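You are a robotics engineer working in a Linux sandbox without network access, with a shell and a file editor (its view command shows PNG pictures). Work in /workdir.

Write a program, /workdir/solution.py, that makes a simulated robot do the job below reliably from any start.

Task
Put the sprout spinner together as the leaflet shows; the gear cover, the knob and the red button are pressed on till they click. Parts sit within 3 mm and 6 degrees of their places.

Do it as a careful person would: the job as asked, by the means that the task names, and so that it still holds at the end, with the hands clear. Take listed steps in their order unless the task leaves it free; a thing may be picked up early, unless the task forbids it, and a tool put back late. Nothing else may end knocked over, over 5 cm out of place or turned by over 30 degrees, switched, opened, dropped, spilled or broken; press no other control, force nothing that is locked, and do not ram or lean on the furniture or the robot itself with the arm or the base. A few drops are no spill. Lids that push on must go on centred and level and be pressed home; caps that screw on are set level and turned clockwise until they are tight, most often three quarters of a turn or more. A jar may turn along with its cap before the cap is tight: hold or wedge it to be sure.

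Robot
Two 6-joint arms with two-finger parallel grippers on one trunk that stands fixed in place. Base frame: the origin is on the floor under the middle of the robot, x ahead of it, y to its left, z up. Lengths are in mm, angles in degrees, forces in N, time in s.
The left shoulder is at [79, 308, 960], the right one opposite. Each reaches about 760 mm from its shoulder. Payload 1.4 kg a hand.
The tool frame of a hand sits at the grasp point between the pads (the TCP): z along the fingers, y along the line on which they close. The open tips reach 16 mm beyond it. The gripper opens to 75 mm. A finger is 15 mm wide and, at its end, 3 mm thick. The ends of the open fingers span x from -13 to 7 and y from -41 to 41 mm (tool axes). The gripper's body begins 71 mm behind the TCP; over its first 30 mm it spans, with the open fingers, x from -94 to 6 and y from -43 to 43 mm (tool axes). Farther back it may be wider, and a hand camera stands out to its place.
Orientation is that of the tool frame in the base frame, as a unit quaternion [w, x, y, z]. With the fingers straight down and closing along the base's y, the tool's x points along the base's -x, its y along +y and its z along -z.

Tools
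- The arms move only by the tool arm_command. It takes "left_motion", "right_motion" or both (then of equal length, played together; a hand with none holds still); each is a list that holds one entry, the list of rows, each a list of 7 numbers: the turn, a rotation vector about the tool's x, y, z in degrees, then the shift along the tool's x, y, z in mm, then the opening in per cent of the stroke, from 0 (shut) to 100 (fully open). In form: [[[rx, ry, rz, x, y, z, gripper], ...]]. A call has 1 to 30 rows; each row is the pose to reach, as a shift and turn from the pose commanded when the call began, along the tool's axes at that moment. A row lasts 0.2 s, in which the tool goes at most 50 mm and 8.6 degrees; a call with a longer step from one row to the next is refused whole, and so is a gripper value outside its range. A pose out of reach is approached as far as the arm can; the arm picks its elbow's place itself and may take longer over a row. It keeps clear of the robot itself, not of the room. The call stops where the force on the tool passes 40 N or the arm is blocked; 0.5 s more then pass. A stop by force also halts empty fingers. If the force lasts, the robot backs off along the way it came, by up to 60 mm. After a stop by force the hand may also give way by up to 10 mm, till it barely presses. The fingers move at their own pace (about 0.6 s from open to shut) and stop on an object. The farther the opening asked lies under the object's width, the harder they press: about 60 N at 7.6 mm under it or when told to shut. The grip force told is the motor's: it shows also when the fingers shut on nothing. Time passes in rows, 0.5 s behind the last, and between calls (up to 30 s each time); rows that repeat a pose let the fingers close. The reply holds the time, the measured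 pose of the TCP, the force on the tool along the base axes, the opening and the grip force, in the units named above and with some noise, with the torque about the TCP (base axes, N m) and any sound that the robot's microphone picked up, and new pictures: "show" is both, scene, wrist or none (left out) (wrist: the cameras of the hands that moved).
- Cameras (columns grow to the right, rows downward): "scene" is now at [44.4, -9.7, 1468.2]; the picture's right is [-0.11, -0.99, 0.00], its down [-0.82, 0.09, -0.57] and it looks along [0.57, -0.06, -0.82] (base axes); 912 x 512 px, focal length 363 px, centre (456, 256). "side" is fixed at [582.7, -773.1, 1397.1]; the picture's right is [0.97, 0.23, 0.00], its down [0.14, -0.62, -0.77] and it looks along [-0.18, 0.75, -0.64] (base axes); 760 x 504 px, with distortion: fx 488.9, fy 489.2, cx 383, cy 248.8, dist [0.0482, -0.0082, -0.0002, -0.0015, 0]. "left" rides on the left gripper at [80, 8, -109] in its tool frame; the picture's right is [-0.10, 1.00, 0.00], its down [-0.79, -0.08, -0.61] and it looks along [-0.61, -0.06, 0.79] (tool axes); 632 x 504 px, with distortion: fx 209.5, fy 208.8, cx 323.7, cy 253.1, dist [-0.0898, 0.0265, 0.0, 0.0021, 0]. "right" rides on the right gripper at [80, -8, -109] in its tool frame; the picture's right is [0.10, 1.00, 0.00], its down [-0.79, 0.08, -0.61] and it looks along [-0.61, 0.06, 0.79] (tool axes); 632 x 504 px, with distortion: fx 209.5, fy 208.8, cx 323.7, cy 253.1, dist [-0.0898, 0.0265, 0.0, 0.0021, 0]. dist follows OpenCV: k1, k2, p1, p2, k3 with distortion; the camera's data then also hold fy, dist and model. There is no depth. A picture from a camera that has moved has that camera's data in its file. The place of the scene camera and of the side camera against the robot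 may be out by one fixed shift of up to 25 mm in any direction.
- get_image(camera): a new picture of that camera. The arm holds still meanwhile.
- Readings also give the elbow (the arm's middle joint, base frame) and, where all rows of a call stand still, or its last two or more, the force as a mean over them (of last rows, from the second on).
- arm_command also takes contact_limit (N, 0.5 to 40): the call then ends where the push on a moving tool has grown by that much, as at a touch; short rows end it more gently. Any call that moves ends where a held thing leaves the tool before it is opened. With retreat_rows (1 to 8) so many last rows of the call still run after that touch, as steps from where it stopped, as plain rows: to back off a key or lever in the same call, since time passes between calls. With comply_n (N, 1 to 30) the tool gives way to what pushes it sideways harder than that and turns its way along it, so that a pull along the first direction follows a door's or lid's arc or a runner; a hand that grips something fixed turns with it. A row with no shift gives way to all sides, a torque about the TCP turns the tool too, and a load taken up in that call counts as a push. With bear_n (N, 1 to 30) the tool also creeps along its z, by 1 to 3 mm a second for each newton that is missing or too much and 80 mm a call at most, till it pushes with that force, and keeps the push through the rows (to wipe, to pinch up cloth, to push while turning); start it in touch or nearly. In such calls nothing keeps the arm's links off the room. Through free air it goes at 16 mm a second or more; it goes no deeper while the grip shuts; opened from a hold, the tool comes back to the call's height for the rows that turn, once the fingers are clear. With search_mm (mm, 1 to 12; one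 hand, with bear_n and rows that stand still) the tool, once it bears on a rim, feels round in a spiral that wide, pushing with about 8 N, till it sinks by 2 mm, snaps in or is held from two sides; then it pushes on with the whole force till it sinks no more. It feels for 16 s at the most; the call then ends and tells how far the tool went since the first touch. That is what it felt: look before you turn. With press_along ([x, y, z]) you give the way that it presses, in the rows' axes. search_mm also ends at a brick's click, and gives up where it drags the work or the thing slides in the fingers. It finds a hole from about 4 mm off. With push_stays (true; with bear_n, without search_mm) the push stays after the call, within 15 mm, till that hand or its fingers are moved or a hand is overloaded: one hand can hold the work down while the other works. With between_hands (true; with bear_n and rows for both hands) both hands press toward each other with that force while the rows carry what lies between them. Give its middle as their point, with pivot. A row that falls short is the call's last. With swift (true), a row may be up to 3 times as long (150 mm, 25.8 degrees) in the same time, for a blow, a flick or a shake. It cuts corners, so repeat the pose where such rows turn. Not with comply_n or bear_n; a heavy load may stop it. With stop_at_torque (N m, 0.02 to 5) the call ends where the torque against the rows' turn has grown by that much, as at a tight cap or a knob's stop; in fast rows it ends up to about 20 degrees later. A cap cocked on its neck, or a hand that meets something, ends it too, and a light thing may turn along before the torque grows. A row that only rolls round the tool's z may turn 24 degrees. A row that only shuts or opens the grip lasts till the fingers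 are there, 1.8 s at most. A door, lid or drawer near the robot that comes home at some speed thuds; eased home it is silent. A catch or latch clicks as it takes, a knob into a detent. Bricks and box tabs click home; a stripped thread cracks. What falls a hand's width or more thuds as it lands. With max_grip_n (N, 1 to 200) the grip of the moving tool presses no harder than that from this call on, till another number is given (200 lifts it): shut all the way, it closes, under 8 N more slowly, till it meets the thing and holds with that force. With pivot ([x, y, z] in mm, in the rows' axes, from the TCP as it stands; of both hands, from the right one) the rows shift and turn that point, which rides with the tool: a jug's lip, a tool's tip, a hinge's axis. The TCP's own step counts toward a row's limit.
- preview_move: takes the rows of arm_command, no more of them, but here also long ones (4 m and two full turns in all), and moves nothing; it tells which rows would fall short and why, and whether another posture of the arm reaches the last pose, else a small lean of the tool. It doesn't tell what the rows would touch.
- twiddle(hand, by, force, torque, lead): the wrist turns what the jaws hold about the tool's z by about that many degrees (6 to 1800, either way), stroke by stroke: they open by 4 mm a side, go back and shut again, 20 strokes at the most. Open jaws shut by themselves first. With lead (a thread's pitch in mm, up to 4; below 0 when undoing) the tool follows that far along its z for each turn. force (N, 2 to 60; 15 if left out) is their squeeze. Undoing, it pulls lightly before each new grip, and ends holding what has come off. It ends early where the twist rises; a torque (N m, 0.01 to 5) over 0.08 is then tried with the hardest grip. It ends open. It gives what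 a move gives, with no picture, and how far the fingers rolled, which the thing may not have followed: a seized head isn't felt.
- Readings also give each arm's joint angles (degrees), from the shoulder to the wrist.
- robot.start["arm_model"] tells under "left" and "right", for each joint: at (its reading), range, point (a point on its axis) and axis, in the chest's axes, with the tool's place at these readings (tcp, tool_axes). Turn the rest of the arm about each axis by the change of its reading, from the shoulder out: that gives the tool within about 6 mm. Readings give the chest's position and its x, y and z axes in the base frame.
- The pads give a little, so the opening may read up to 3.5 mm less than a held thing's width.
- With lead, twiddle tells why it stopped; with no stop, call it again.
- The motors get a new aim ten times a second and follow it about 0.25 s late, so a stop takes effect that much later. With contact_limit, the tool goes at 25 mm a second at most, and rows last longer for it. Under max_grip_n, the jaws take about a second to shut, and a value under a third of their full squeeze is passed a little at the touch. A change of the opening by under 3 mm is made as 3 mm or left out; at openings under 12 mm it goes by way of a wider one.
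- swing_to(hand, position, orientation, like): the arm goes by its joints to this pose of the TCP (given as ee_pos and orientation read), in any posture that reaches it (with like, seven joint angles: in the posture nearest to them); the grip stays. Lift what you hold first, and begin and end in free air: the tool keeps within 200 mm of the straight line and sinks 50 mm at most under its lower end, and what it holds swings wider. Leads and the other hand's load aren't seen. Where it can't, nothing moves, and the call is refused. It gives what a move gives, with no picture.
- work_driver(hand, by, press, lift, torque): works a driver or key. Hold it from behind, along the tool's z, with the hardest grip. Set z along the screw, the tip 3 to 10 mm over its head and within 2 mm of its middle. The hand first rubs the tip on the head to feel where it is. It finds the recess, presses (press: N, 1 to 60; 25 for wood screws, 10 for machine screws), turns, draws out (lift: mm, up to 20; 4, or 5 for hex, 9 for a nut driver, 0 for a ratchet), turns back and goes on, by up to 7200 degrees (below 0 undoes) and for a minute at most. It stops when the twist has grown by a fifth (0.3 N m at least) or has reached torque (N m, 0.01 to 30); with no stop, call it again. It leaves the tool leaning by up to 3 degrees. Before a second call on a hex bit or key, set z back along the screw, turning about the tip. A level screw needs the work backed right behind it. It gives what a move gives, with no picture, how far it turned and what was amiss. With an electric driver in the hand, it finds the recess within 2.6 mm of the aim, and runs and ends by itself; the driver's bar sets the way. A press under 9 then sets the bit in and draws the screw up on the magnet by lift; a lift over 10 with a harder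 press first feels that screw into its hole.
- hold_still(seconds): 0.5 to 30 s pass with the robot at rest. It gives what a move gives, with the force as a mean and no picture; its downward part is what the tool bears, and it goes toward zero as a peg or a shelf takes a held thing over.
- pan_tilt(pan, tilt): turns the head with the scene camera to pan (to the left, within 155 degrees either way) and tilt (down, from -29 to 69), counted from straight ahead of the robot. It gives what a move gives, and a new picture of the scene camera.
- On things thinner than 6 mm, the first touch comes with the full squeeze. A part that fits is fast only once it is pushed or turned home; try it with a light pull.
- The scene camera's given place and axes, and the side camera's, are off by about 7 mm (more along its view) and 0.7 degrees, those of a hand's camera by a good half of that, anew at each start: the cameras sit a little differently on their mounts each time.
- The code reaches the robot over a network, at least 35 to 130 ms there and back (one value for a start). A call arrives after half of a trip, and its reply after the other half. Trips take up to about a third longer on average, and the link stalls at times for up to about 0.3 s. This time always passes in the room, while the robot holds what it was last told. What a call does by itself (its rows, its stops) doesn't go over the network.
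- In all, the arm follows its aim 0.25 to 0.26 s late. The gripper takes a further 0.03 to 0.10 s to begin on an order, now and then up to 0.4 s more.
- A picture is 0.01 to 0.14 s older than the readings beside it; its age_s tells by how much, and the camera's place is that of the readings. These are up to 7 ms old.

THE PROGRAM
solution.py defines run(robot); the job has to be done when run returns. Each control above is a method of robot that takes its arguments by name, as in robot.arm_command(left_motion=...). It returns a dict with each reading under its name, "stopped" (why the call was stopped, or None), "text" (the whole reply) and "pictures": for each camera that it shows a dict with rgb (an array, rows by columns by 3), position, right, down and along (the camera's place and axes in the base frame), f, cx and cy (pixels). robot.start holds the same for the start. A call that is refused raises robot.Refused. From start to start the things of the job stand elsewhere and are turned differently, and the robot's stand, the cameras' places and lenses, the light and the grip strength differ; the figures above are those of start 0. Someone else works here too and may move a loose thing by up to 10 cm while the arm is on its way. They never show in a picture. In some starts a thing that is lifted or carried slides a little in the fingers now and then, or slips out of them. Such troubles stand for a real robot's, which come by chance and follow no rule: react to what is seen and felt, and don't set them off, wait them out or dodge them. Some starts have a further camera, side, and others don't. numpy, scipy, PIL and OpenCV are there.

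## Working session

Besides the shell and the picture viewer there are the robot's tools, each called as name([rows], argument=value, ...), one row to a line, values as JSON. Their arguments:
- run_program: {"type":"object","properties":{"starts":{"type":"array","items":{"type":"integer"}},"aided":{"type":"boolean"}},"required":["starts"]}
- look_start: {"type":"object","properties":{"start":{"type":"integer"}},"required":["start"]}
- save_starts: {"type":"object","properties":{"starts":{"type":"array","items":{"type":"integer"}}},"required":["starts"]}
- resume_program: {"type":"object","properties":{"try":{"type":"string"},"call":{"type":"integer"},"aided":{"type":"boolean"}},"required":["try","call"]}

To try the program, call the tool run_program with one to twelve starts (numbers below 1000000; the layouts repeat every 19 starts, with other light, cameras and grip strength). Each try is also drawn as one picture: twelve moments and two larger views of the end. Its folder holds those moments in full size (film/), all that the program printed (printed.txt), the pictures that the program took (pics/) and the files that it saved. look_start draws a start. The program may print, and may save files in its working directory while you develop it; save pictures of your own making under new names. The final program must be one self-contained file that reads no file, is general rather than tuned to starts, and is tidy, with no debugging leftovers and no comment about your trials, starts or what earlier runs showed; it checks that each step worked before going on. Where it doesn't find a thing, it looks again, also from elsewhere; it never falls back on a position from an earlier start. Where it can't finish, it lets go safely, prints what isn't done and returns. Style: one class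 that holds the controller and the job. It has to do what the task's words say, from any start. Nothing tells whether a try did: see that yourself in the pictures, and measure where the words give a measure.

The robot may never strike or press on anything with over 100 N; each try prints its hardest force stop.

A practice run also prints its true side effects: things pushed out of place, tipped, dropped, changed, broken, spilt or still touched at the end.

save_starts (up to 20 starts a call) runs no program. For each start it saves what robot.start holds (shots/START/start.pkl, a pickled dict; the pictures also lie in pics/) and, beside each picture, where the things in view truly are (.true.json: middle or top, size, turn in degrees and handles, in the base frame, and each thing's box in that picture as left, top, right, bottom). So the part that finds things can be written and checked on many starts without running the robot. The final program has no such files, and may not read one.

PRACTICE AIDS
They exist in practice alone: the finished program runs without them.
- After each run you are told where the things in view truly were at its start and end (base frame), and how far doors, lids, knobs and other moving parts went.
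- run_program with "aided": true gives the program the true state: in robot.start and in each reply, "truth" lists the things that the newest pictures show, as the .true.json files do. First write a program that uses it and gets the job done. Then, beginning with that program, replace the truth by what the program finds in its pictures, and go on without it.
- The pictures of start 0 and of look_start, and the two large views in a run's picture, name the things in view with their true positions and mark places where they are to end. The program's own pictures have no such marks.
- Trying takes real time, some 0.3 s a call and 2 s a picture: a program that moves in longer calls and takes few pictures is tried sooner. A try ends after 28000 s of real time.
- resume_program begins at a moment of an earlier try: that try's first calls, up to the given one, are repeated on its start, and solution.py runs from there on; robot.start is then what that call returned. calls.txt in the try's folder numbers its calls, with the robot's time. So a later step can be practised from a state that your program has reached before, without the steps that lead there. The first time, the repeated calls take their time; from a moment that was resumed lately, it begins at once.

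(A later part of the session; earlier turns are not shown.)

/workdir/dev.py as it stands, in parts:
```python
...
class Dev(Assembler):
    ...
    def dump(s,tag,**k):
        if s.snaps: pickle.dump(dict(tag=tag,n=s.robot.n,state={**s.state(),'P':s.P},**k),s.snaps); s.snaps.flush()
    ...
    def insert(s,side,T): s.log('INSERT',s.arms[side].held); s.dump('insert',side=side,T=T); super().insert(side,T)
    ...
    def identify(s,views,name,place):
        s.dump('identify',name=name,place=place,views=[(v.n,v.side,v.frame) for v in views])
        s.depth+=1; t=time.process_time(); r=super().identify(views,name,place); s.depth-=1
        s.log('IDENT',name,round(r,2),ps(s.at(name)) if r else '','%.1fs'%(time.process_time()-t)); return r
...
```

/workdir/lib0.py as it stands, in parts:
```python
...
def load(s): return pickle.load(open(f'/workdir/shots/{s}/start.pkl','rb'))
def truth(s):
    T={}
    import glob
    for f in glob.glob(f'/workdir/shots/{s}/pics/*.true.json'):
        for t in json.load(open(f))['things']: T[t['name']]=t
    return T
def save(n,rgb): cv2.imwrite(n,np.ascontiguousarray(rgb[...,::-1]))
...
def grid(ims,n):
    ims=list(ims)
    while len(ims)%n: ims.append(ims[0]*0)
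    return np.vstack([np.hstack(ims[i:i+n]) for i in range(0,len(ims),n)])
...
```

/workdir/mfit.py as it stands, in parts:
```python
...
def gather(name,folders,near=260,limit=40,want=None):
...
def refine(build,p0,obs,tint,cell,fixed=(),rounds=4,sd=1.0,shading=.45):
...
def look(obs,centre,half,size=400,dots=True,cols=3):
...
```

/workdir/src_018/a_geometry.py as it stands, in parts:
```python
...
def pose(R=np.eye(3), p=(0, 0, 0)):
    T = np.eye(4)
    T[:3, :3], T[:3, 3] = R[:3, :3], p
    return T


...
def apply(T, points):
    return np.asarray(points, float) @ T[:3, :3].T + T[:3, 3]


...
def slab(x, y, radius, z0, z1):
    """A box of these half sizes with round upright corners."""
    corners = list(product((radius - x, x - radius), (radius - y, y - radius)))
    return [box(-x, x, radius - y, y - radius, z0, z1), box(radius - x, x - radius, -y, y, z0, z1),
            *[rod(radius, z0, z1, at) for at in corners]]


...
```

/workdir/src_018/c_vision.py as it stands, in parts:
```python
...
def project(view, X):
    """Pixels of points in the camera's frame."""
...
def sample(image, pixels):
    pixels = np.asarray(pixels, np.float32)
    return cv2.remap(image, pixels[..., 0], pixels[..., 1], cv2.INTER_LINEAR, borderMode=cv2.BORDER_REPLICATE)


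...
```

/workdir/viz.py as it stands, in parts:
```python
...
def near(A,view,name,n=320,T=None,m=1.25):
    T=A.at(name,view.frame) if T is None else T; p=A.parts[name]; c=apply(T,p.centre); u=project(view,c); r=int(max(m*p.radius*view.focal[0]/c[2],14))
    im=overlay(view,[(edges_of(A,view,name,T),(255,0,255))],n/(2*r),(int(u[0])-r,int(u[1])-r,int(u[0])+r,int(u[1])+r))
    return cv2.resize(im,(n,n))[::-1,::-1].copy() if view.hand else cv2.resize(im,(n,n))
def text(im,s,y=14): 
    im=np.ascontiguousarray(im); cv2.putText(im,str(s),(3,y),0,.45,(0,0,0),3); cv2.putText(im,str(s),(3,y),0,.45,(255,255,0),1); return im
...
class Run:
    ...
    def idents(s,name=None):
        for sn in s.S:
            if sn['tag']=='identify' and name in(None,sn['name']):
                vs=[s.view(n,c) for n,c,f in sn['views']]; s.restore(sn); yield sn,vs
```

```bash
cd /workdir; cat dev.py ed.py lg.sh pv.py smoke.sh; cat viz.py
```

```text
"dev wrapper: logs replies and belief; not part of the final program"
import os,sys,time,pickle,copy,traceback,json
os.environ['OMP_NUM_THREADS']=os.environ['OPENBLAS_NUM_THREADS']='1'
import core; from core import *
NAMES={'bowl':'spinner bowl','basket':'spinner basket','plate':'drive plate','lid':'spinner lid','small gear':'small gear','large gear':'large gear','gear cover':'gear cover','crank':'spinner crank','knob':'crank knob','button':'brake button','board':'spinner board'}
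D6=np.r_[1,1,1,[1/DEG]*3]
def ps(T): return '(%.1f %.1f %.1f y%.1f t%.1f)'%(*T[:3,3],heading(T[:3,0]),angle(T[:3,2],UP))
class Tap:
    def __init__(s,r,log): s.r=r; s.start=vars(r).get('first',r.start); s.n=vars(r).get('n0',0); s.f=open('calls.pkl','wb'); s.Refused=r.Refused; s.log=log; s.keep('start',{'n0':s.n},s.start)
    def keep(s,k,kw,o):
        o=dict(o); o['pictures']={c:{**p,'rgb':cv2.imencode('.png',p['rgb'],[cv2.IMWRITE_PNG_COMPRESSION,1])[1]} for c,p in (o.get('pictures') or {}).items()}
        pickle.dump((k,kw,o),s.f); s.f.flush()
    def __getattr__(s,k):
        def f(**kw):
            o=getattr(s.r,k)(**kw); s.n+=1; s.keep(k,kw,o)
            s.truth={t['name']:t for t in o['truth']} if o.get('truth') else vars(s).get('truth',{})
            extra=[l for l in o['text'].split('\n') if l and not l.startswith(('t:','left_','right_','chest','head pan','left joints','right joints','stops so far','taken','truth'))]
            if extra or o['stopped']: s.log('   !!',o['stopped'],extra)
            return o
        return f
def records(folder):
    f=open(folder+'/calls.pkl','rb')
    while True:
        try: k,kw,o=pickle.load(f)
        except EOFError: return
        for p in o['pictures'].values(): p['rgb']=cv2.imdecode(p['rgb'],1)
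        yield k,kw,o
class End(BaseException): pass
class Replay:
    Refused=RuntimeError
    def __init__(s,folder): s.it=records(folder); s.start=next(s.it)[2]; s.n=0
    def __getattr__(s,k):
        def f(**kw):
            r=next(s.it,None); s.n+=1
            if r is None or r[0]!=k: raise End('%d %s'%(s.n,k))
            return r[2]
        return f
class Enough(BaseException): pass
class Dev(Assembler):
    hold={'tool':np.eye(4)}
    def __init__(s,robot,out='log.txt',tap=True):
        s.out=open(out,'w'); s.robot=robot=Tap(robot,s.log) if tap else robot; s.t0=time.process_time(); s.depth=0; s.snaps=open('snaps.pkl','wb') if tap else None
        super().__init__(robot); core.print=s.say
    def log(s,*a): print('%3d'%s.robot.n,*a,file=s.out,flush=True)
    limit=9
    def say(s,*a):
        s.log('>>>',*a); print(s.robot.n,*a); s.limit-=1
        if s.limit==0: raise Enough()
    def state(s):
        return copy.deepcopy(dict(P=s.P.astype(np.float32).astype(float),nodes=s.nodes,known=s.known,placed=s.placed,white=s.white,arms=s.arms))
    def dump(s,tag,**k):
        if s.snaps: pickle.dump(dict(tag=tag,n=s.robot.n,state={**s.state(),'P':s.P},**k),s.snaps); s.snaps.flush()
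    def shoot(s,c):
        v=super().shoot(c); v.n=s.robot.n; s.dump('view',camera=c,frame=v.frame); return v
    def track(s,v,name,slip=None):
        before=s.at(name,v.frame); s._fits=[]; f=super().track(v,name,slip)
        if not s.depth:
            s.log('     track',v.side,name,'OK' if f else 'NO',' | '.join('-' if not g else 'q%.2f c%.2f s%.0f d%s'%(g.quality,g.cover,g.surprise,np.round(gap(g.T,before)*D6,1)) for g in s._fits))
        return f
    def match(s,*a):
        f=super().match(*a)
        if hasattr(s,'_fits'): s._fits.append(f and copy.copy(f))
        return f
    def calibrate_mount(s,side):
        f=super().calibrate_mount(side); s.log('mount',side,round(f.quality,2),s.nodes[side+' camera'].value[:3,3])
    def find_board(s,v):
        r=super().find_board(v); s.log('board',v.side,r,ps(s.at('board')),s.joint_errors(v.side)/DEG if v.side in SIDES else ''); return r
    def spot(s,v,name,*a):
        p=super().spot(v,name,*a); s.log('spot',name,None if p is None else apply(s.at('board'),p).round()); return p
    def settle(s,side,goal,point,tol):
        n=s.robot.n; super().settle(side,goal,point,tol); s.log('   settle',s.robot.n-n,'miss %.2f'%s.miss(side,goal,point),'dz %.1f'%(s.at(side)-goal)[2,3],'lag',s.arms[side].lag/DEG)
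    def rel(s,side):
        name=s.arms[side].held
        if name in SEATS and SEATS[name].on in s.known:
            T,J=s.relative(name,SEATS[name].on); return '%s sd %s'%(ps(inv(SEATS[name].T)@T),(np.sqrt(np.diag(J@s.P@J.T))*D6).round(1))
        return ''
    def glide(s,side,way,pace,**k):
        z=s.at(side)[2,3]; super().glide(side,way,pace,**k); s.log('   glide %.1f went %.1f'%(way[2],s.at(side)[2,3]-z),'over %.1f'%s.overdrive(side),'F',s.arms[side].force,s.rel(side).split(' sd')[0] if norm(s.at(side)[:2,3]-s.at('bowl')[:2,3])<90 else '')
    def descend(s,side,d,p):
        r=super().descend(side,d,p); s.log('   descend left %.1f'%r); return r
    def grip(s,side,o,**k):
        super().grip(side,o,**k); s.log('   grip',o,'w',s.arms[side].width,'f',s.reply[side+'_gripper_force'])
    def take(s,name,plan): s.log('TAKE',name); s.hold=plan.hold; s.dump('take',name=name,plan=plan); super().take(name,plan)
    def insert(s,side,T): s.log('INSERT',s.arms[side].held); s.dump('insert',side=side,T=T); super().insert(side,T)
    def feel(s,side,w):
        t=s.reply['t']; super().feel(side,w); s.log('   feel',w,s.rel(side),s.reply[side+'_mean force'],'%.0fs'%(s.reply['t']-t))
    def turn_by(s,views,name,mark):
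        sq=mark is s.parts[name].square
        if sq: s.dump('square',name=name,views=[(v.n,v.side,v.frame) for v in views])
        sc=super().turn_by(views,name,mark); o=np.argsort(-sc)[:4]; s.log('   square' if sq else '   spin',name,np.array(mark[1])[o],sc[o].round(3),ps(s.at(name)))
    def identify(s,views,name,place):
        s.dump('identify',name=name,place=place,views=[(v.n,v.side,v.frame) for v in views])
        s.depth+=1; t=time.process_time(); r=super().identify(views,name,place); s.depth-=1
        s.log('IDENT',name,round(r,2),ps(s.at(name)) if r else '','%.1fs'%(time.process_time()-t)); return r
    def showplan(s,tag,name,p,t):
        if p:
            H=s.at(name)@p.hold['tool']; E=p.goal@p.hold['tool']
            s.log(tag,name,p.side,'cost %.1f'%p.cost,'pitch %.0f/%.0f yaw %.0f/%.0f'%(angle(H[:3,2],-UP),angle(E[:3,2],-UP),heading(H[:3,1])-90,heading(E[:3,1])-90),'w',p.hold['width'],'to',ps(p.goal),'%.1fs'%(time.process_time()-t))
        else: s.log(tag,name,None)
        return p
    def plan(s,name,goals,**k):
        t=time.process_time(); s.dump('plan',name=name); return s.showplan('PLAN',name,super().plan(name,goals,**k),t)
    def plan_lying(s,side,name,*a):
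        t=time.process_time(); return s.showplan('LYING',name,super().plan_lying(side,name,*a),t)
    def swivel(s,side,axis,spins):
        super().swivel(side,axis,spins); s.log('   swivel %.0f %.0f'%(abs(spins).max(),spins[-1]),'over %.1f'%s.overdrive(side),s.rel(side).split(' sd')[0])
    def push(s,side,f):
        super().push(side,f); s.log('   push',f,s.clicked,s.rel(side).split(' sd')[0])
    def regain(s,side):
        if s.arms[side].unsure:
            b=s.arms[side].aim-s.arms[side].q; super().regain(side); s.log('   regain',b/DEG,(s.arms[side].aim-s.arms[side].q)/DEG)
    def see_load(s,side,v):
        r=super().see_load(side,v)
        s.log('   load',s.arms[side].held,bool(r),(gap(s.at(s.arms[side].held,side),inv(s.hold['tool']))*D6).round(1),'w',s.arms[side].width,s.rel(side).split(' sd')[0] if norm(s.at(side)[:2,3]-s.at('bowl')[:2,3])<90 else ''); return r
    def work_in(s,side,a):
        s.dump('work',side=side); n=s.robot.n; s.used=[]; name=s.arms[side].held; r=super().work_in(side,a); s.log('WORK',name,a,r,s.robot.n-n,'h %.1f'%s.height(name)); return r
    def check_seated(s,side,name):
        r=super().check_seated(side,name); s.log('SEATED',name,bool(r),ps(inv(SEATS[name].T)@s.at(name,SEATS[name].on)),'bowl',ps(s.at('bowl')))
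        for k in ('lid','large gear','crank',name):
            t=vars(s.robot).get('truth',{}).get(NAMES[k]); t and s.log('   TRUE',{a:b for a,b in t.items() if a!='box'})
        return r
    def fit(s,name): s.log('FIT',name); s.dump('fit',name=name); return super().fit(name)
    def find_stack(s): s.log('STACK'); super().find_stack(); s.log('STACK found',ps(s.at('bowl')))
    def finish(s):
        import resource
        s.log('END',{k:ps(s.at(k)) for k in s.known},'cpu %.0f rss %.0f'%(time.process_time()-s.t0,resource.getrusage(0).ru_maxrss/1e3)); print('placed',len(s.placed),'calls',s.robot.n)
def go(robot,f=None):
    A=Dev(robot)
    try: f(A) if f else A.run()
    except Enough: pass
    except Exception: A.limit=9; A.say(traceback.format_exc()[-700:])
    A.finish()
def snaps(folder):
    f=open(folder+'/snaps.pkl','rb')
    while True:
        try: yield pickle.load(f)
        except EOFError: return
class Again:
    def __init__(s,r,first,n): s.r=r; s.first=first; s.n0=n
    def __getattr__(s,k): return getattr(s.r,k)
def resume(robot,cases):
    "cases: {(folder,n): f(A,snap)}; picks the one whose reply is robot.start"
    for (folder,n),f in cases.items():
        folder='/workdir/runs/'+folder; it=records(folder); _,kw,first=next(it); o=None
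        for k,(_,_,r) in enumerate(it,kw.get('n0',0)+1):
            if 'left_ee_pos' in r: o=r
            if k==n: last=r; break
        if 'left_ee_pos' in robot.start and norm(np.subtract(o['left_ee_pos']+o['right_ee_pos'],robot.start['left_ee_pos']+robot.start['right_ee_pos']))<6 or 'left_ee_pos' not in robot.start: break
    else: raise SystemExit('no case')
    A=Dev(Again(robot,first,n)); S=list(snaps(folder)); sn=([x for x in S if x['n']==n] or [x for x in S if x['n']==n+1][:1])[-1]
    for k,v in sn['state'].items(): setattr(A,k,v)
    A.hold=next((a.hold for a in A.arms.values() if a.held and hasattr(a,'hold')),A.hold)
    A.reply={**o,**robot.start}; A.read(A.reply); A.views=[]
    try: f(A,sn)
    except Enough: pass
    except Exception: A.limit=9; A.say(traceback.format_exc()[-700:])
    A.finish()
import re,textwrap
def sub(f,a,b,n=1):
    s=open('src/'+f).read(); assert s.count(a)>=1,(f,a); assert n!=1 or s.count(a)==1,(f,'many',a); open('src/'+f,'w').write(s.replace(a,b))
def put(f,new,after=None):
    "replace def by name (or add after def `after`)"
    s=open('src/'+f).read(); new=new.strip('\n')+'\n'; m=re.match(r'( *)def (\w+)\(',new); ind,name=m.groups()
    def span(name):
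        m=re.search(r'^%sdef %s\(.*\n(?:(?:%s .*)?\n)*'%(ind,name,ind),s,re.M); assert m,(f,name)
        return m.start(),m.start()+len(m.group().rstrip('\n'))+1
    if after: a,b=span(after); s=s[:b]+('\n' if ind else '\n\n')+new+s[b:]
    else: a,b=span(name); s=s[:a]+new+s[b:]
    open('src/'+f,'w').write(s)
def drop(f,name,ind='    '):
    s=open('src/'+f).read(); m=re.search(r'^%sdef %s\(.*\n(?:(?:%s .*)?\n)*'%(ind,name,ind),s,re.M); assert m,(f,name)
    open('src/'+f,'w').write(s[:m.start()]+s[m.end():])
# lg.sh RUN START from to [pattern to drop]
awk -v a=$3 -v b=$4 '$1>=a && $1<=b' runs/$1_start$2/log.txt | grep -v -E "${5:-track|spin}" | sed 's/  */ /g; s/ lag .*//' | cut -c1-${W:-150}
"pv.py RUN START name n1 n2 ... : views with overlay around a part (belief just after the call)"
from viz import *
def after(r,n):
    c=[x for x in r.S if x['n']>n]; return c[0] if c else r.S[-1]
def pics(folder,name,ns,size=320,m=1.6,raw=False,names=None):
    r=Run(folder); ims=[]
    for n in ns:
        for sn in [x for x in r.S if x['tag']=='view' and x['n']==n]:
            v=r.view(n,sn['camera']); A=r.A
            for k in ['board']+([name] if name in A.known else []): A.track(v,k)
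            T=A.at(name,v.frame); p=A.parts[name]; c=apply(T,p.centre); u=project(v,c); R=int(np.clip(m*p.radius*v.focal[0]/c[2],14,250))
            items=[] if raw else [(edges_of(A,v,k),(255,0,255) if k==name else (0,255,255)) for k in [name]+[k for k in (names or []) if k in A.known]]
            im=cv2.resize(overlay(v,items,size/(2*R),(int(u[0])-R,int(u[1])-R,int(u[0])+R,int(u[1])+R)),(size,size))
            ims.append(text(im[::-1,::-1] if v.hand else im,'%d %s'%(n,v.side)))
    return ims
if __name__=='__main__':
    a=sys.argv; o=dict(x.split('=') for x in a[4:] if '=' in x)
    ims=pics(f'runs/{a[1]}_start{a[2]}',a[3].replace('_',' '),[int(x) for x in a[4:] if '=' not in x],int(o.get('size',320)),float(o.get('m',1.6)),'raw' in o,o.get('with','').replace('_',' ').split(','))
    save('v/a.png',grid(ims,min(len(ims),int(o.get('c',4)))))
mkdir -p /tmp/smoke; cd /tmp/smoke; python - <<'E2'
import sys,runpy; sys.path.insert(0,'/workdir'); import dev
try: runpy.run_path('/workdir/solution.py')['run'](dev.Replay('/workdir/runs/010_start2'))
except dev.End as e: print('ended',e)
E2
tail -3 log.txt | cut -c1-150
from dev import *
from lib0 import save,grid,gam
def overlay(view,items,z=2,crop=None,g=.7):
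    "items: (P in cam frame, colour)"
    im=gam(np.clip(view.image,0,255),g); o=np.zeros(2)
    if crop is not None:
        x0,y0,x1,y1=[int(c) for c in crop]; im=cv2.getRectSubPix(im,(x1-x0,y1-y0),((x0+x1-1)/2,(y0+y1-1)/2)); o=np.array([x0,y0])
    im=cv2.resize(im,None,fx=z,fy=z,interpolation=cv2.INTER_CUBIC)
    for X,c in items:
        X=X[X[:,2]>10]
        for u in (project(view,X)-o+.5)*z-.5:
            if 0<=u[0]<im.shape[1]-1 and 0<=u[1]<im.shape[0]-1: cv2.circle(im,(int(u[0]*16),int(u[1]*16)),10,c,-1,cv2.LINE_AA,4)
    return im
def edges_of(A,view,name,T=None):
    T=A.at(name,view.frame) if T is None else T
    shape=A.board if name=='board' else A.parts[name].shape
    e=expected_edges(view,shape,T,A.around(view,name),A.at(view.frame)[2,:3]); return apply(T,e.P)
def show(A,view,names=None,z=1.5,crop=None):
    names=names or ['board',*A.known]
    return overlay(view,[(edges_of(A,view,n),(255,0,255) if n=='board' else (0,255,255)) for n in names],z,crop)
def near(A,view,name,n=320,T=None,m=1.25):
    T=A.at(name,view.frame) if T is None else T; p=A.parts[name]; c=apply(T,p.centre); u=project(view,c); r=int(max(m*p.radius*view.focal[0]/c[2],14))
    im=overlay(view,[(edges_of(A,view,name,T),(255,0,255))],n/(2*r),(int(u[0])-r,int(u[1])-r,int(u[0])+r,int(u[1])+r))
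    return cv2.resize(im,(n,n))[::-1,::-1].copy() if view.hand else cv2.resize(im,(n,n))
def text(im,s,y=14): 
    im=np.ascontiguousarray(im); cv2.putText(im,str(s),(3,y),0,.45,(0,0,0),3); cv2.putText(im,str(s),(3,y),0,.45,(255,255,0),1); return im
_P=make_parts(); core.make_parts=lambda:_P
def masks(v):
    im=np.zeros(v.image.shape,np.uint8)
    for k,c in dict(white=(255,255,255),grey=(90,90,200),wood=(140,90,40),green=(0,200,0),yellow=(255,230,0),red=(255,0,0)).items(): im[v.tints[k]]=c
    return im
def scene_of(folder):
    R=list(records(folder)); A=Assembler(Record(start=R[0][2])); A.read(R[5][2]);  A.add("scene camera", None, make_view(A.reply["pictures"]["scene"]).told, doubt(16, 16, 0.8, 0.8))
    A.add('board',None,shift(520,0,750),doubt(90,50,.01,7)); v=A.shoot('scene'); A.find_board(v); return A,v
def snaps(folder):
    f=open(folder+'/snaps.pkl','rb')
    while True:
        try: yield pickle.load(f)
        except EOFError: return
class Run:
    "a recorded try: restore the assembler at a snapshot"
    def __init__(s,folder): s.R=list(records(folder)); s.R=[s.R[0]]*s.R[0][1].get('n0',0)+s.R; s.S=list(snaps(folder)); s.A=Assembler(Record(start=s.R[0][2])); s.s=int(folder.split('start')[1].strip('/'))%19
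    def restore(s,snap):
        for k,v in copy.deepcopy(snap['state']).items(): setattr(s.A,k,v)
        return s.A
    def view(s,n,cam):
        sn=[x for x in s.S if x['tag']=='view' and x['n']==n and x['camera']==cam][-1]; A=s.restore(sn)
        A.reply={'pictures':dict(s.R[n][2]['pictures'])}; A.views=[]; keep=dict(A.nodes),A.P.copy(); v=A.shoot(cam); A.nodes,A.P=keep; v.frame=sn['frame']; v.n=n; return v
    def idents(s,name=None):
        for sn in s.S:
            if sn['tag']=='identify' and name in(None,sn['name']):
                vs=[s.view(n,c) for n,c,f in sn['views']]; s.restore(sn); yield sn,vs
```

```bash
cd /workdir; ls runs | tail -14; grep -n -E "FIT|>>>|!!" runs/019_start36/log.txt | cut -c1-220 | head -50
```

```text
017_start5
018_start5
019_start13
019_start16
019_start20
019_start22
019_start23
019_start25
019_start28
019_start31
019_start36
019_start37
019_start38
019_start46
171: 82 FIT basket
236:107 FIT plate
313:135 FIT lid
334:141    !! None ['heard: thud, thud']
365:153 >>> the bowl is no longer where it was
388:164 >>> a place is out of sight
403:172 FIT lid
447:192 >>> the bowl is no longer where it was
449:193 >>> a place is out of sight
467:205 FIT lid
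511:225 >>> the bowl is no longer where it was
513:226 >>> a place is out of sight
530:238 FIT lid
574:258 >>> the bowl is no longer where it was
576:259 >>> a place is out of sight
593:270 FIT lid
638:289 >>> the bowl is no longer where it was
```

```bash
cd /workdir; for s in 20 23 31 16 38 22 46 28 37; do echo == $s; grep -E "IDENT gear cover|spin gear cover" runs/019_start$s/log.txt | sed 's/  */ /g' | cut -c1-120 | head -6; python - <<E
import sys; sys.path.insert(0,'/workdir')
from lib0 import truth
t=truth($s%19)
print([ (x['name'],x.get('middle'),x.get('turn')) for x in (t if isinstance(t,list) else t.values()) if 'cover' in x['name']])
E
done 2>&1 | head -80
```

```text
== 20
 8 spin gear cover [ 0 180] [0. 0.] (420.1 111.3 753.1 y-132.9 t1.5)
 8 IDENT gear cover 0.84 (421.3 110.6 753.8 y-132.9 t0.1) 0.8s
226 spin gear cover [ 0 180] [0. 0.] (419.6 109.0 757.4 y-132.6 t0.9)
226 IDENT gear cover 0.76 (419.5 109.0 757.8 y-132.6 t0.2) 0.6s
256 spin gear cover [ 0 180] [0. 0.] (440.5 -297.9 757.4 y-0.0 t0.3)
256 IDENT gear cover 0.87 (440.4 -298.0 757.8 y-0.0 t0.1) 0.6s
[('gear cover', None, None)]
== 23
 8 spin gear cover [ 0 180] [0. 0.] (484.7 129.7 761.8 y16.4 t13.3)
 8 IDENT gear cover 0.46 (484.9 129.9 761.8 y17.0 t14.1) 1.2s
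 42 spin gear cover [ 0 180] [0. 0.] (486.0 133.0 760.4 y-164.7 t0.4)
 42 IDENT gear cover 0.71 (485.6 133.1 760.9 y-164.7 t0.1) 0.6s
282 spin gear cover [ 0 180] [0. 0.] (510.2 146.2 758.8 y-162.2 t1.3)
282 IDENT gear cover 0.67 (510.0 146.2 759.1 y-162.2 t0.2) 0.6s
[('gear cover', None, None)]
== 31
 8 spin gear cover [ 0 180] [0. 0.] (399.5 96.5 758.5 y163.8 t0.5)
 8 IDENT gear cover 0.77 (398.9 96.8 760.1 y163.9 t0.0) 1.1s
216 spin gear cover [ 0 180] [0. 0.] (403.4 93.3 758.5 y163.2 t1.0)
216 IDENT gear cover 0.77 (403.3 93.3 759.1 y163.2 t0.2) 0.7s
243 spin gear cover [ 0 180] [0. 0.] (498.9 -304.4 758.3 y-89.9 t0.7)
243 IDENT gear cover 0.89 (498.6 -304.4 759.0 y-89.9 t0.2) 0.5s
[('gear cover', None, None)]
== 16
 8 spin gear cover [ 0 180] [0. 0.] (363.6 45.6 761.3 y-152.4 t14.3)
 8 IDENT gear cover 0.62 (363.5 46.4 760.7 y-152.4 t15.0) 0.8s
 18 spin gear cover [ 0 180] [0. 0.] (362.0 45.7 753.7 y-151.8 t0.6)
 18 IDENT gear cover 0.81 (362.2 45.6 753.2 y-151.8 t0.1) 0.6s
233 spin gear cover [ 0 180] [0. 0.] (419.1 102.9 754.3 y107.2 t0.7)
233 IDENT gear cover 0.59 (418.5 103.4 754.9 y107.0 t0.1) 0.6s
[('gear cover', None, None)]
== 38
 8 spin gear cover [ 0 180] [0. 0.] (454.1 186.2 757.6 y-76.3 t1.8)
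 8 IDENT gear cover 0.75 (453.2 186.1 760.6 y-76.4 t0.1) 1.2s
264 spin gear cover [ 0 180] [0. 0.] (451.2 188.7 755.1 y-76.6 t1.7)
264 IDENT gear cover 0.69 (450.6 188.9 756.1 y-76.7 t0.3) 0.6s
285 spin gear cover [ 0 180] [0. 0.] (510.9 210.9 755.6 y90.5 t0.2)
285 IDENT gear cover 0.9 (510.7 211.1 756.2 y90.5 t0.0) 0.5s
[('gear cover', None, None)]
== 22
 12 spin gear cover [ 0 180] [0. 0.] (409.9 -34.6 760.7 y-14.8 t0.1)
 12 IDENT gear cover 0.97 (409.5 -35.1 761.6 y-14.8 t0.0) 1.0s
 21 spin gear cover [ 0 180] [0. 0.] (410.4 -34.8 759.3 y165.1 t0.5)
 21 IDENT gear cover 0.91 (410.1 -35.0 759.6 y165.1 t0.1) 0.6s
278 spin gear cover [ 0 180] [0. 0.] (416.6 198.9 759.3 y105.2 t0.8)
278 IDENT gear cover 0.79 (416.0 199.0 760.4 y105.1 t0.1) 0.5s
[('gear cover', None, None)]
== 46
 8 spin gear cover [ 0 180] [0. 0.] (487.6 119.5 761.4 y111.7 t9.5)
 8 IDENT gear cover 0.68 (487.2 119.8 761.6 y111.8 t9.7) 0.9s
 17 spin gear cover [ 0 180] [0. 0.] (485.1 116.1 753.5 y109.9 t0.3)
 17 IDENT gear cover 0.8 (485.1 116.1 753.3 y109.8 t0.0) 0.5s
271 spin gear cover [ 0 180] [0. 0.] (460.1 209.3 754.4 y105.5 t0.2)
271 IDENT gear cover 0.77 (460.0 209.3 754.9 y105.5 t0.0) 0.6s
[('gear cover', None, None)]
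== 28
 8 spin gear cover [ 0 180] [0. 0.] (409.0 -21.0 760.8 y-91.0 t10.9)
 8 IDENT gear cover 0.5 (409.1 -20.3 760.6 y-91.0 t11.0) 0.9s
 17 spin gear cover [ 0 180] [0. 0.] (401.3 -21.7 758.0 y84.8 t0.4)
 17 IDENT gear cover 0.93 (401.1 -21.9 758.3 y84.8 t0.1) 0.6s
239 spin gear cover [ 0 180] [0. 0.] (423.0 169.6 755.9 y-164.9 t0.5)
239 IDENT gear cover 0.65 (422.8 169.7 756.3 y-165.0 t0.1) 0.4s
[('gear cover', None, None)]
== 37
 8 spin gear cover [ 0 180] [0. 0.] (369.6 253.4 760.3 y18.4 t5.7)
 8 IDENT gear cover 0.61 (368.3 253.2 760.6 y18.1 t0.3) 0.7s
229 IDENT gear cover 0 0.7s
233 spin gear cover [ 0 180] [0. 0.] (439.9 188.3 757.9 y-165.4 t0.4)
233 IDENT gear cover 0.74 (439.6 188.4 758.6 y-165.4 t0.1) 0.4s
256 spin gear cover [ 0 180] [0. 0.] (440.4 200.9 757.9 y-89.8 t0.5)
[('gear cover', None, None)]
```

```bash
cd /workdir; cat > t35.py <<'E'
from viz import *
import glob
ims=[]
for s in (20,23,31,16,38,22,46,28):
    r=Run(f'runs/019_start{s}')
    L=[x for x in r.idents('gear cover')]
    sn,vs=L[-1]
    for sn,vs in r.idents('gear cover'): last=sn,vs
    A=r.A; A.identify(vs,'gear cover',sn['place'])
    for v in vs[:2]: ims.append(text(near(A,v,'gear cover',240,m=1.0),s))
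save('v/a.png',grid(ims,4))
E
python t35.py
```

```text
(no output)
```

View /workdir/v/a.png

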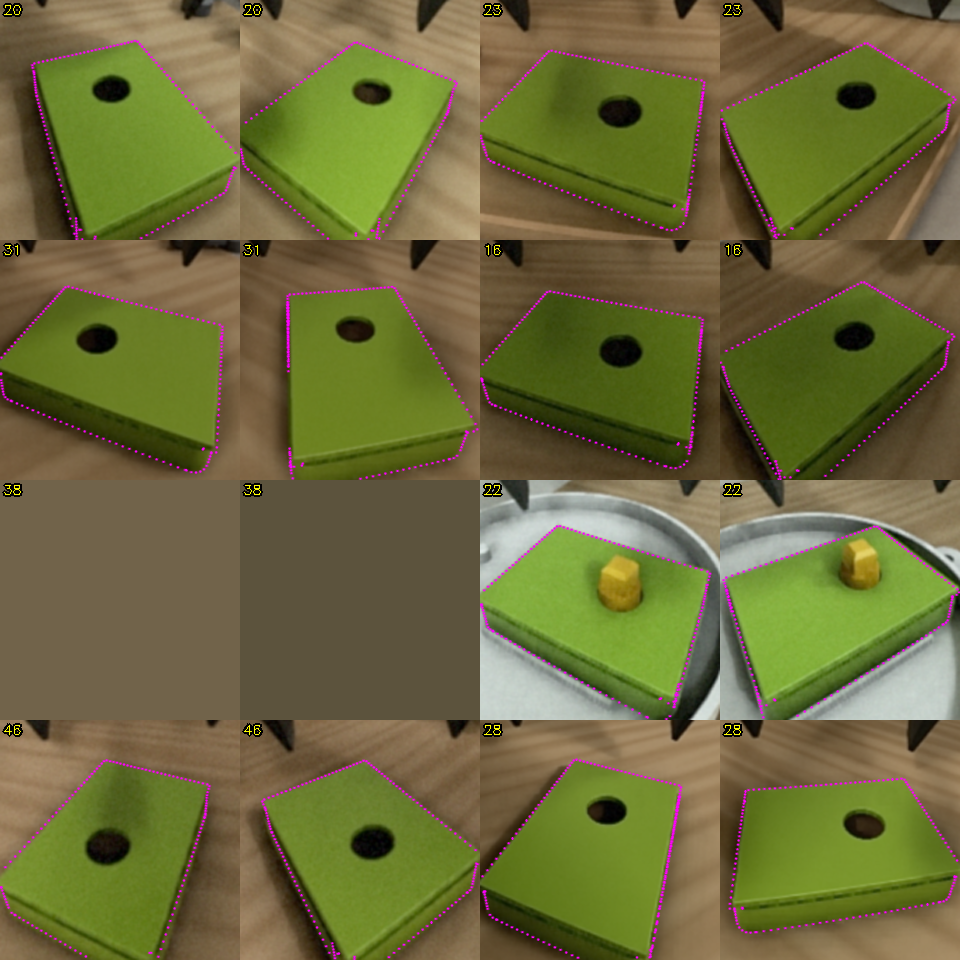

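```bash
cd /workdir; cat mfit.py; cat m2.py
```

```text
"refine model parameters on recorded views: Gauss-Newton on edge offsets, poses marginalised"
from viz import *
from scipy.spatial import cKDTree
import glob
def gather(name,folders,near=260,limit=40,want=None):
    out=[]
    for f in folders:
        r=Run(f); S=[x for x in r.S]
        for i,sn in enumerate(S):
            if sn['tag']!='view' or sn['camera']=='scene' or (want and not want(f,sn)): continue
            nx=[x for x in S[i+1:i+4] if x['tag']!='view' and x['tag']!='identify' and x['n']==sn['n']]
            if name not in sn['state']['known']: continue
            A=r.restore(sn); T=A.at(name,sn['frame']); c=apply(T,A.parts[name].centre)
            if norm(c)>near or c[2]<30 or angle(c,UP)>48: continue
            v=r.view(sn['n'],sn['camera']); A.track(v,'board'); fit=A.match(v,name,doubt(1,1,2,2))
            if fit and fit.quality>.2 and fit.cover>.5:
                del v.tints; out.append(Record(v=v,T=fit.T,others=A.around(v,name),up=A.at(v.frame)[2,:3],tag='%s:%d'%(f.split('_start')[1],sn['n']),q=fit.quality,d=norm(c),held=A.nodes[name].parent in SIDES,T0=T))
    out=[out[i] for i in np.unique(np.linspace(0,len(out)-1,limit).astype(int))]; print(len(out),'views',[int(o.d) for o in out]); return out
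def refine(build,p0,obs,tint,cell,fixed=(),rounds=4,sd=1.0,shading=.45):
    p=dict(p0); keys=[k for k in p if k not in fixed]; col=COLOURS[tint]
    for it in range(rounds):
        sh=make_shape(build(Record(**p)),col,cell,None,shading); alts=[]
        for k in keys:
            so=build(Record(**{**p,k:p[k]+.05})); P,Tn,cones=edge_points(so,.25); alts.append(Record(P=P,T=Tn,N=Tn,bend=0*P[:,0],cones=cones))
        H=np.eye(len(keys))/sd**2; g=np.array([(p0[k]-p[k])/sd**2 for k in keys]); Q=[]
        for o in obs:
            e=expected_edges(o.v,sh,o.T,o.others,o.up,700)
            if len(e.P)<30: continue
            fit=fit_edges(o.v,e,o.T,o.T,doubt(1,1,1.5,1.5),it==0); o.T=fit.T; o.q=fit.quality; Q.append(fit.quality); o.e=e
            u,n,J=edge_slopes(o.v,e,o.T); found,offs=edge_response(o.v,e,u,n,3),np.arange(-2.5,2.6,.5); a,b,c=found[:,:-2],found[:,1:-1],found[:,2:]
            merit=np.where((b>a)&(b>=c)&(b>.08),np.minimum(b,1)*np.exp(-(offs/1.5)**2/4),0); best=(np.arange(len(u)),merit.argmax(1))
            miss=(offs+.25*(a-c)/np.minimum(a-2*b+c,-1e-6))[best]; w=e.trust*np.where(merit[best]>0,np.clip(b[best]/.4-.2,0,1),0)/(1+(miss/(1.5 if it<2 else .9))**2)**2/4
            K=[]
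            for al in alts:
                P,Tn,_,_=contours(al,inv(o.T)[:3,3]); _,i=cKDTree(np.c_[P,abs(Tn)*3]).query(np.c_[e.P,abs(e.tangent)*3]); d=P[i]-e.P; d-=Tn[i]*(d*Tn[i]).sum(1)[:,None]
                d[norm(d)>.16]=0; K.append(((d@o.T[:3,:3].T)*J[:,:3]).sum(1)/.05)
            K=np.array(K).T; Hp=J.T@(J*w[:,None])+np.linalg.inv(doubt(3,3,3,3)); C=K.T@(J*w[:,None])@np.linalg.inv(Hp)
            H+=K.T@(K*w[:,None])-C@J.T@(K*w[:,None]); g+=K.T@(w*miss)-C@J.T@(w*miss)
        d=np.clip(np.linalg.solve(H,g)*1.3,-.7,.7)
        for k,x in zip(keys,d): p[k]+=x
        print(it,'q %.3f'%np.mean(Q),end='; ')
    print(); print(', '.join('%s=%.2f(%.2f)'%(k,p[k],s) for k,s in zip(keys,np.sqrt(np.diag(np.linalg.inv(H)))))); return p
def look(obs,centre,half,size=400,dots=True,cols=3):
    ims=[]
    for o in obs:
        c=apply(o.T,centre); z=unit(c); x=unit(np.cross(z,o.up)); y=np.cross(z,x)
        u,w=np.meshgrid(*[np.linspace(-half,half,size)]*2); m=project(o.v,c+u[...,None]*x+w[...,None]*y).astype(np.float32)
        im=cv2.remap(o.v.image,m[...,0],m[...,1],cv2.INTER_CUBIC); lo,hi=np.percentile(im,[1,99.5]); im=gam(np.clip((im-lo)/(hi-lo)*255,0,255),.8)
        if dots:
            X=apply(o.T,o.e.P); X=X*(c@z/(X@z))[:,None]-c
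            for a in (np.c_[X@x,X@y]/half+1)/2*(size-1): cv2.circle(im,(int(a[0]*16),int(a[1]*16)),14,(255,0,255),-1,cv2.LINE_AA,4)
        ims.append(text(im,'%s %.0fmm q%.2f'%(o.tag,o.d,o.q)))
    return ims
from mfit import *
F=sorted(glob.glob('runs/014_start*')+glob.glob('runs/010_start*')); ims=[]
def pick(obs,c,h): o=sorted(obs,key=lambda o:o.d); return look([o[1],o[len(o)//2]],c,h,450)
w=sys.argv[1]
if w=='a':
    obs=gather('basket',F,210,36)
    def build(p): return [lathe([(p.hole,0),(p.r0,0),(62,p.h),(p.ri,p.h),(p.fi,p.fz),(p.tr,p.fz),(p.tr,p.tz),(p.hole,p.tz)])]
    refine(build,dict(hole=5.2,r0=49.5,h=54,ri=59,fi=46.7,fz=4.3,tr=9.1,tz=13.2),obs,'green',.6,(),6)
    obs=gather('plate',F,210,36)
    def build(p): return [lathe([(0,0),(p.sr,0),(p.sr,p.sz),(63,p.sz),(63,p.tz),(p.hr,p.tz),(p.hr,19),(0,19)]),cube(p.sq,9.2,19,True)]
    refine(build,dict(sr=58.6,sz=5.4,tz=9.2,hr=11,sq=8.9),obs,'grey',.5,(),5); ims+=pick(obs,(0,0,8),72)
    obs=gather('gear cover',F,200,30)
    def build(p): return [box(-40,40,-p.w,p.w,0,p.h),box(-38,38,-27,27,0,p.h-2,True),rod(p.r,p.h-2,p.h,(p.x,0),cut=True)]
    refine(build,dict(w=29,h=15,r=7.9,x=10.3),obs,'green',.4,(),5); ims+=pick(obs,(0,0,8),52)
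else:
    obs=gather('bowl',F,230,44)
    def build(p): return [rod(p.fr,0,p.fz),rod(p.br,p.fz,p.bz),rod(p.pr,p.bz,p.pz,bevel=1.5),lathe([(p.ri,p.rz),(p.ro,p.rz),(p.ro,76),(p.ri,76)]),*[x for s in(-1,1) for x in (box(s*p.l0,s*97,-p.lw,p.lw,p.lz,p.lt),rod(p.qr,p.lt,p.qz,(s*p.qx,0),bevel=p.qb))]]
    refine(build,dict(fr=64,fz=3.7,br=13.9,bz=7.2,pr=4.9,pz=18.5,ri=72,ro=75,rz=72.6,l0=74.4,lw=12,lz=72.6,lt=76,qr=2.9,qz=87,qx=86.6,qb=1),obs,'white',.6,(),5); ims+=pick(obs,(0,0,45),105)
    obs=gather('lid',F,210,44)
    def build(p): return [lathe([(p.hole,0),(75,0),(75,p.h),(p.ri,p.h),(p.ri,p.f),(p.hole,p.f)]),*[x for s in(-1,1) for x in (box(s*73,s*p.ex,-p.ew,p.ew,0,p.ez),rod(p.er,0,p.ez,(s*p.ex,0)),rod(p.eh,0,p.ez,(s*p.ex,0),cut=True))],rod(p.gr,p.f,p.gz,(p.gx,0),bevel=p.gb),rod(p.br,p.f,p.bz,(-p.bx,0),bevel=p.gb),*[box(-p.x0,p.x1,s*p.y0,s*p.y1,p.f,p.rz) for s in(-1,1)]]
    refine(build,dict(hole=7,h=15,ri=72,f=4,ex=86.4,ew=7.3,ez=4.5,er=9.9,eh=3.3,gr=3.6,gz=14,gx=31.8,gb=1,br=3.5,bz=11.2,bx=47.3,x0=12.2,x1=43.5,y0=29.2,y1=32.3,rz=8.9),obs,'white',.45,(),5); ims+=pick(obs,(0,0,5),85)
save(f'v/{w}.png',grid(ims,2))
```

```bash
cd /workdir; grep -o '"name": "gear cover"[^}]*' shots/0/pics/*scene.true.json | head -2; python - <<'E'
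import json,glob
f=sorted(glob.glob('shots/0/pics/*.true.json'))[0]
t=json.load(open(f)); t=t if isinstance(t,list) else t.get('things',t)
for x in t: print({k:v for k,v in x.items() if k!='box'})
E
cat > m4.py <<'E'
from mfit import *
F=['runs/019_start%d'%s for s in (20,23,31,16,22,46,28,37)]
obs=gather('gear cover',F,200,48,want=lambda f,sn:'gear cover' not in sn['state']['placed'])
pickle.dump(obs,open('/tmp/obs_cover.pkl','wb'))
E
python m4.py
```

```text
"name": "gear cover", "centre": [451.0, 188.0, 763.0], "size": [80.0, 58.0, 15.0], "yaw": 103.0, "tilt": 0, "foot_top_z": [756.0, 771.0], "box": [330, 272, 371, 306]
{'name': 'spinner bowl', 'centre': [589.0, -30.0, 799.0], 'size': [194.0, 150.0, 87.0], 'yaw': 6.0, 'tilt': 0, 'foot_top_z': [756.0, 843.0]}
{'name': 'spinner basket', 'centre': [644.0, 160.0, 783.0], 'size': [124.0, 126.0, 54.0], 'yaw': -90.0, 'tilt': 0, 'foot_top_z': [756.0, 810.0]}
{'name': 'drive plate', 'centre': [564.0, 300.0, 765.0], 'size': [126.0, 126.0, 19.0], 'yaw': -90.0, 'tilt': 0, 'foot_top_z': [756.0, 775.0]}
{'name': 'spinner lid', 'centre': [620.0, -340.0, 763.0], 'size': [192.0, 150.0, 15.0], 'yaw': 81.0, 'tilt': 0, 'foot_top_z': [756.0, 771.0]}
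{'name': 'small gear', 'centre': [445.0, -163.0, 766.0], 'size': [24.0, 23.0, 21.0], 'yaw': 157.0, 'tilt': 0, 'foot_top_z': [756.0, 777.0]}
{'name': 'large gear', 'centre': [479.0, -242.0, 771.0], 'size': [47.0, 48.0, 30.0], 'yaw': -70.0, 'tilt': 0, 'foot_top_z': [756.0, 786.0]}
{'name': 'spinner crank', 'centre': [451.0, -334.0, 767.0], 'size': [66.0, 24.0, 23.0], 'yaw': 52.0, 'tilt': 0, 'foot_top_z': [756.0, 779.0]}
{'name': 'gear cover', 'centre': [451.0, 188.0, 763.0], 'size': [80.0, 58.0, 15.0], 'yaw': 103.0, 'tilt': 0, 'foot_top_z': [756.0, 771.0]}
{'name': 'crank knob', 'centre': [471.0, -428.0, 769.0], 'size': [23.0, 23.0, 26.0], 'yaw': -27.0, 'tilt': 0, 'foot_top_z': [756.0, 782.0]}
{'name': 'brake button', 'centre': [470.0, 308.0, 763.0], 'size': [20.0, 20.0, 15.0], 'yaw': -70.0, 'tilt': 0, 'foot_top_z': [756.0, 771.0]}
{'name': 'door lever', 'centre': [289.0, 622.0, 1021.0], 'handles': [[258.0, 544.0, 1022.0]], 'moves': 'turns', 'axis': [0.0, -1.0, 0.0], 'pivot': [328.0, 602.0, 1020.0], 'now': -0.0, 'shut_open': [0.0, 40.0]}
{'name': 'door', 'centre': [0.0, 622.0, 999.0], 'handles': [[272.0, 542.0, 978.0]], 'moves': 'turns', 'axis': [0.0, 0.0, -1.0], 'pivot': [-392.0, 598.0, 1000.0], 'now': 0.0, 'shut_open': [0.0, 100.0]}
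{'name': 'spinner board', 'centre': [574.0, -30.0, 755.0], 'size': [800.0, 300.0, 31.0], 'yaw': -90.0, 'tilt': 0, 'foot_top_z': [740.0, 771.0]}
48 views [137, 159, 135, 149, 137, 150, 150, 151, 151, 133, 156, 144, 169, 156, 145, 146, 136, 163, 170, 146, 145, 143, 142, 142, 142, 141, 140, 141, 142, 141, 147, 149, 149, 149, 150, 150, 150, 135, 155, 140, 132, 150, 150, 140, 140, 140, 140, 139]
```

```bash
cd /workdir; cat > m5.py <<'E'
from mfit import *
obs=pickle.load(open('/tmp/obs_cover.pkl','rb'))
# choose direction by the colour of the hole
def gb(o,x):
    t=np.arange(12)*np.pi/6; P=np.c_[x+4*np.cos(t),4*np.sin(t),14.7+0*t]; c=sample(o.v.image,project(o.v,apply(o.T,P))[None])[0]; return np.median(np.log(c[:,1]+10)-np.log(c[:,0]+10))
for o in obs:
    a,b=gb(o,10),gb(o,-10); print(o.tag,o.held,'%.2f %.2f'%(a,b),end=' | ')
    if a>b: o.T=o.T@pose(rz(180))
print()
def build(p): return [*slab(p.l,p.w,p.c,0,p.u),box(-p.tl,p.tl,-p.tw,p.tw,p.u,p.h),box(-36,36,-25,25,0,p.u,True),rod(p.r-.3,12,16,(p.x,0),cut=True),rod(p.r,p.u,p.h+.001,(p.x,0),cut=True)]
p=refine(build,dict(l=39.9,w=28.9,c=5.8,u=13.2,tl=39.9,tw=28.8,h=14.7,r=7.9,x=10.),obs,'green',.4,(),6,shading=.08)
h=[o for o in obs if o.held]; save('v/a.png',grid(look(h[::max(1,len(h)//4)][:4],(0,0,8),52,480),2))
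E
python m5.py
```

```text
20:225 False 0.28 -0.10 | 20:263 True -0.20 0.32 | 23:42 False 0.22 0.20 | 23:291 True 0.00 0.21 | 31:216 False 0.25 0.01 | 31:273 True -0.09 0.22 | 31:324 True -0.12 0.22 | 31:384 True -0.41 0.22 | 31:439 True -0.39 0.22 | 16:248 False -0.04 0.27 | 16:287 False 0.26 0.01 | 16:325 True 0.00 0.24 | 22:23 False 0.36 -0.12 | 22:282 False 0.38 0.02 | 22:320 True 0.35 -0.07 | 22:356 True 0.15 0.33 | 22:415 False -0.22 0.36 | 22:461 False -0.28 0.30 | 22:506 False 0.37 -0.19 | 22:546 True -0.24 0.36 | 22:591 True -0.22 0.33 | 46:280 True -0.02 0.31 | 46:321 True -0.08 0.28 | 46:367 True 0.13 0.07 | 46:416 True 0.15 0.08 | 46:466 True 0.14 0.05 | 46:503 True 0.16 0.01 | 46:547 True 0.15 -0.00 | 46:594 True 0.14 0.05 | 46:634 True 0.13 0.05 | 28:251 True 0.15 0.07 | 28:295 True -0.05 0.28 | 28:353 True -0.19 0.28 | 28:406 True -0.36 0.28 | 28:461 True -0.39 0.28 | 28:519 True -0.37 0.28 | 28:574 True 0.26 -0.02 | 28:639 False -0.04 0.27 | 37:239 False 0.33 -0.09 | 37:283 True 0.27 -0.07 | 37:328 False 0.30 -0.12 | 37:368 False 0.27 0.02 | 37:414 False 0.27 -0.01 | 37:460 True 0.25 -0.12 | 37:505 True -0.00 0.34 | 37:542 True 0.28 -0.01 | 37:580 True 0.26 -0.01 | 37:622 True 0.27 -0.02 | 
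0 q 0.541; 1 q 0.523; 2 q 0.531; 3 q 0.525; 4 q 0.471; 5 q 0.519; 
l=39.89(0.13), w=28.77(0.06), c=5.86(0.24), u=14.09(0.19), tl=39.70(0.15), tw=28.62(0.03), h=14.39(0.17), r=7.95(0.09), x=9.82(0.14)
```

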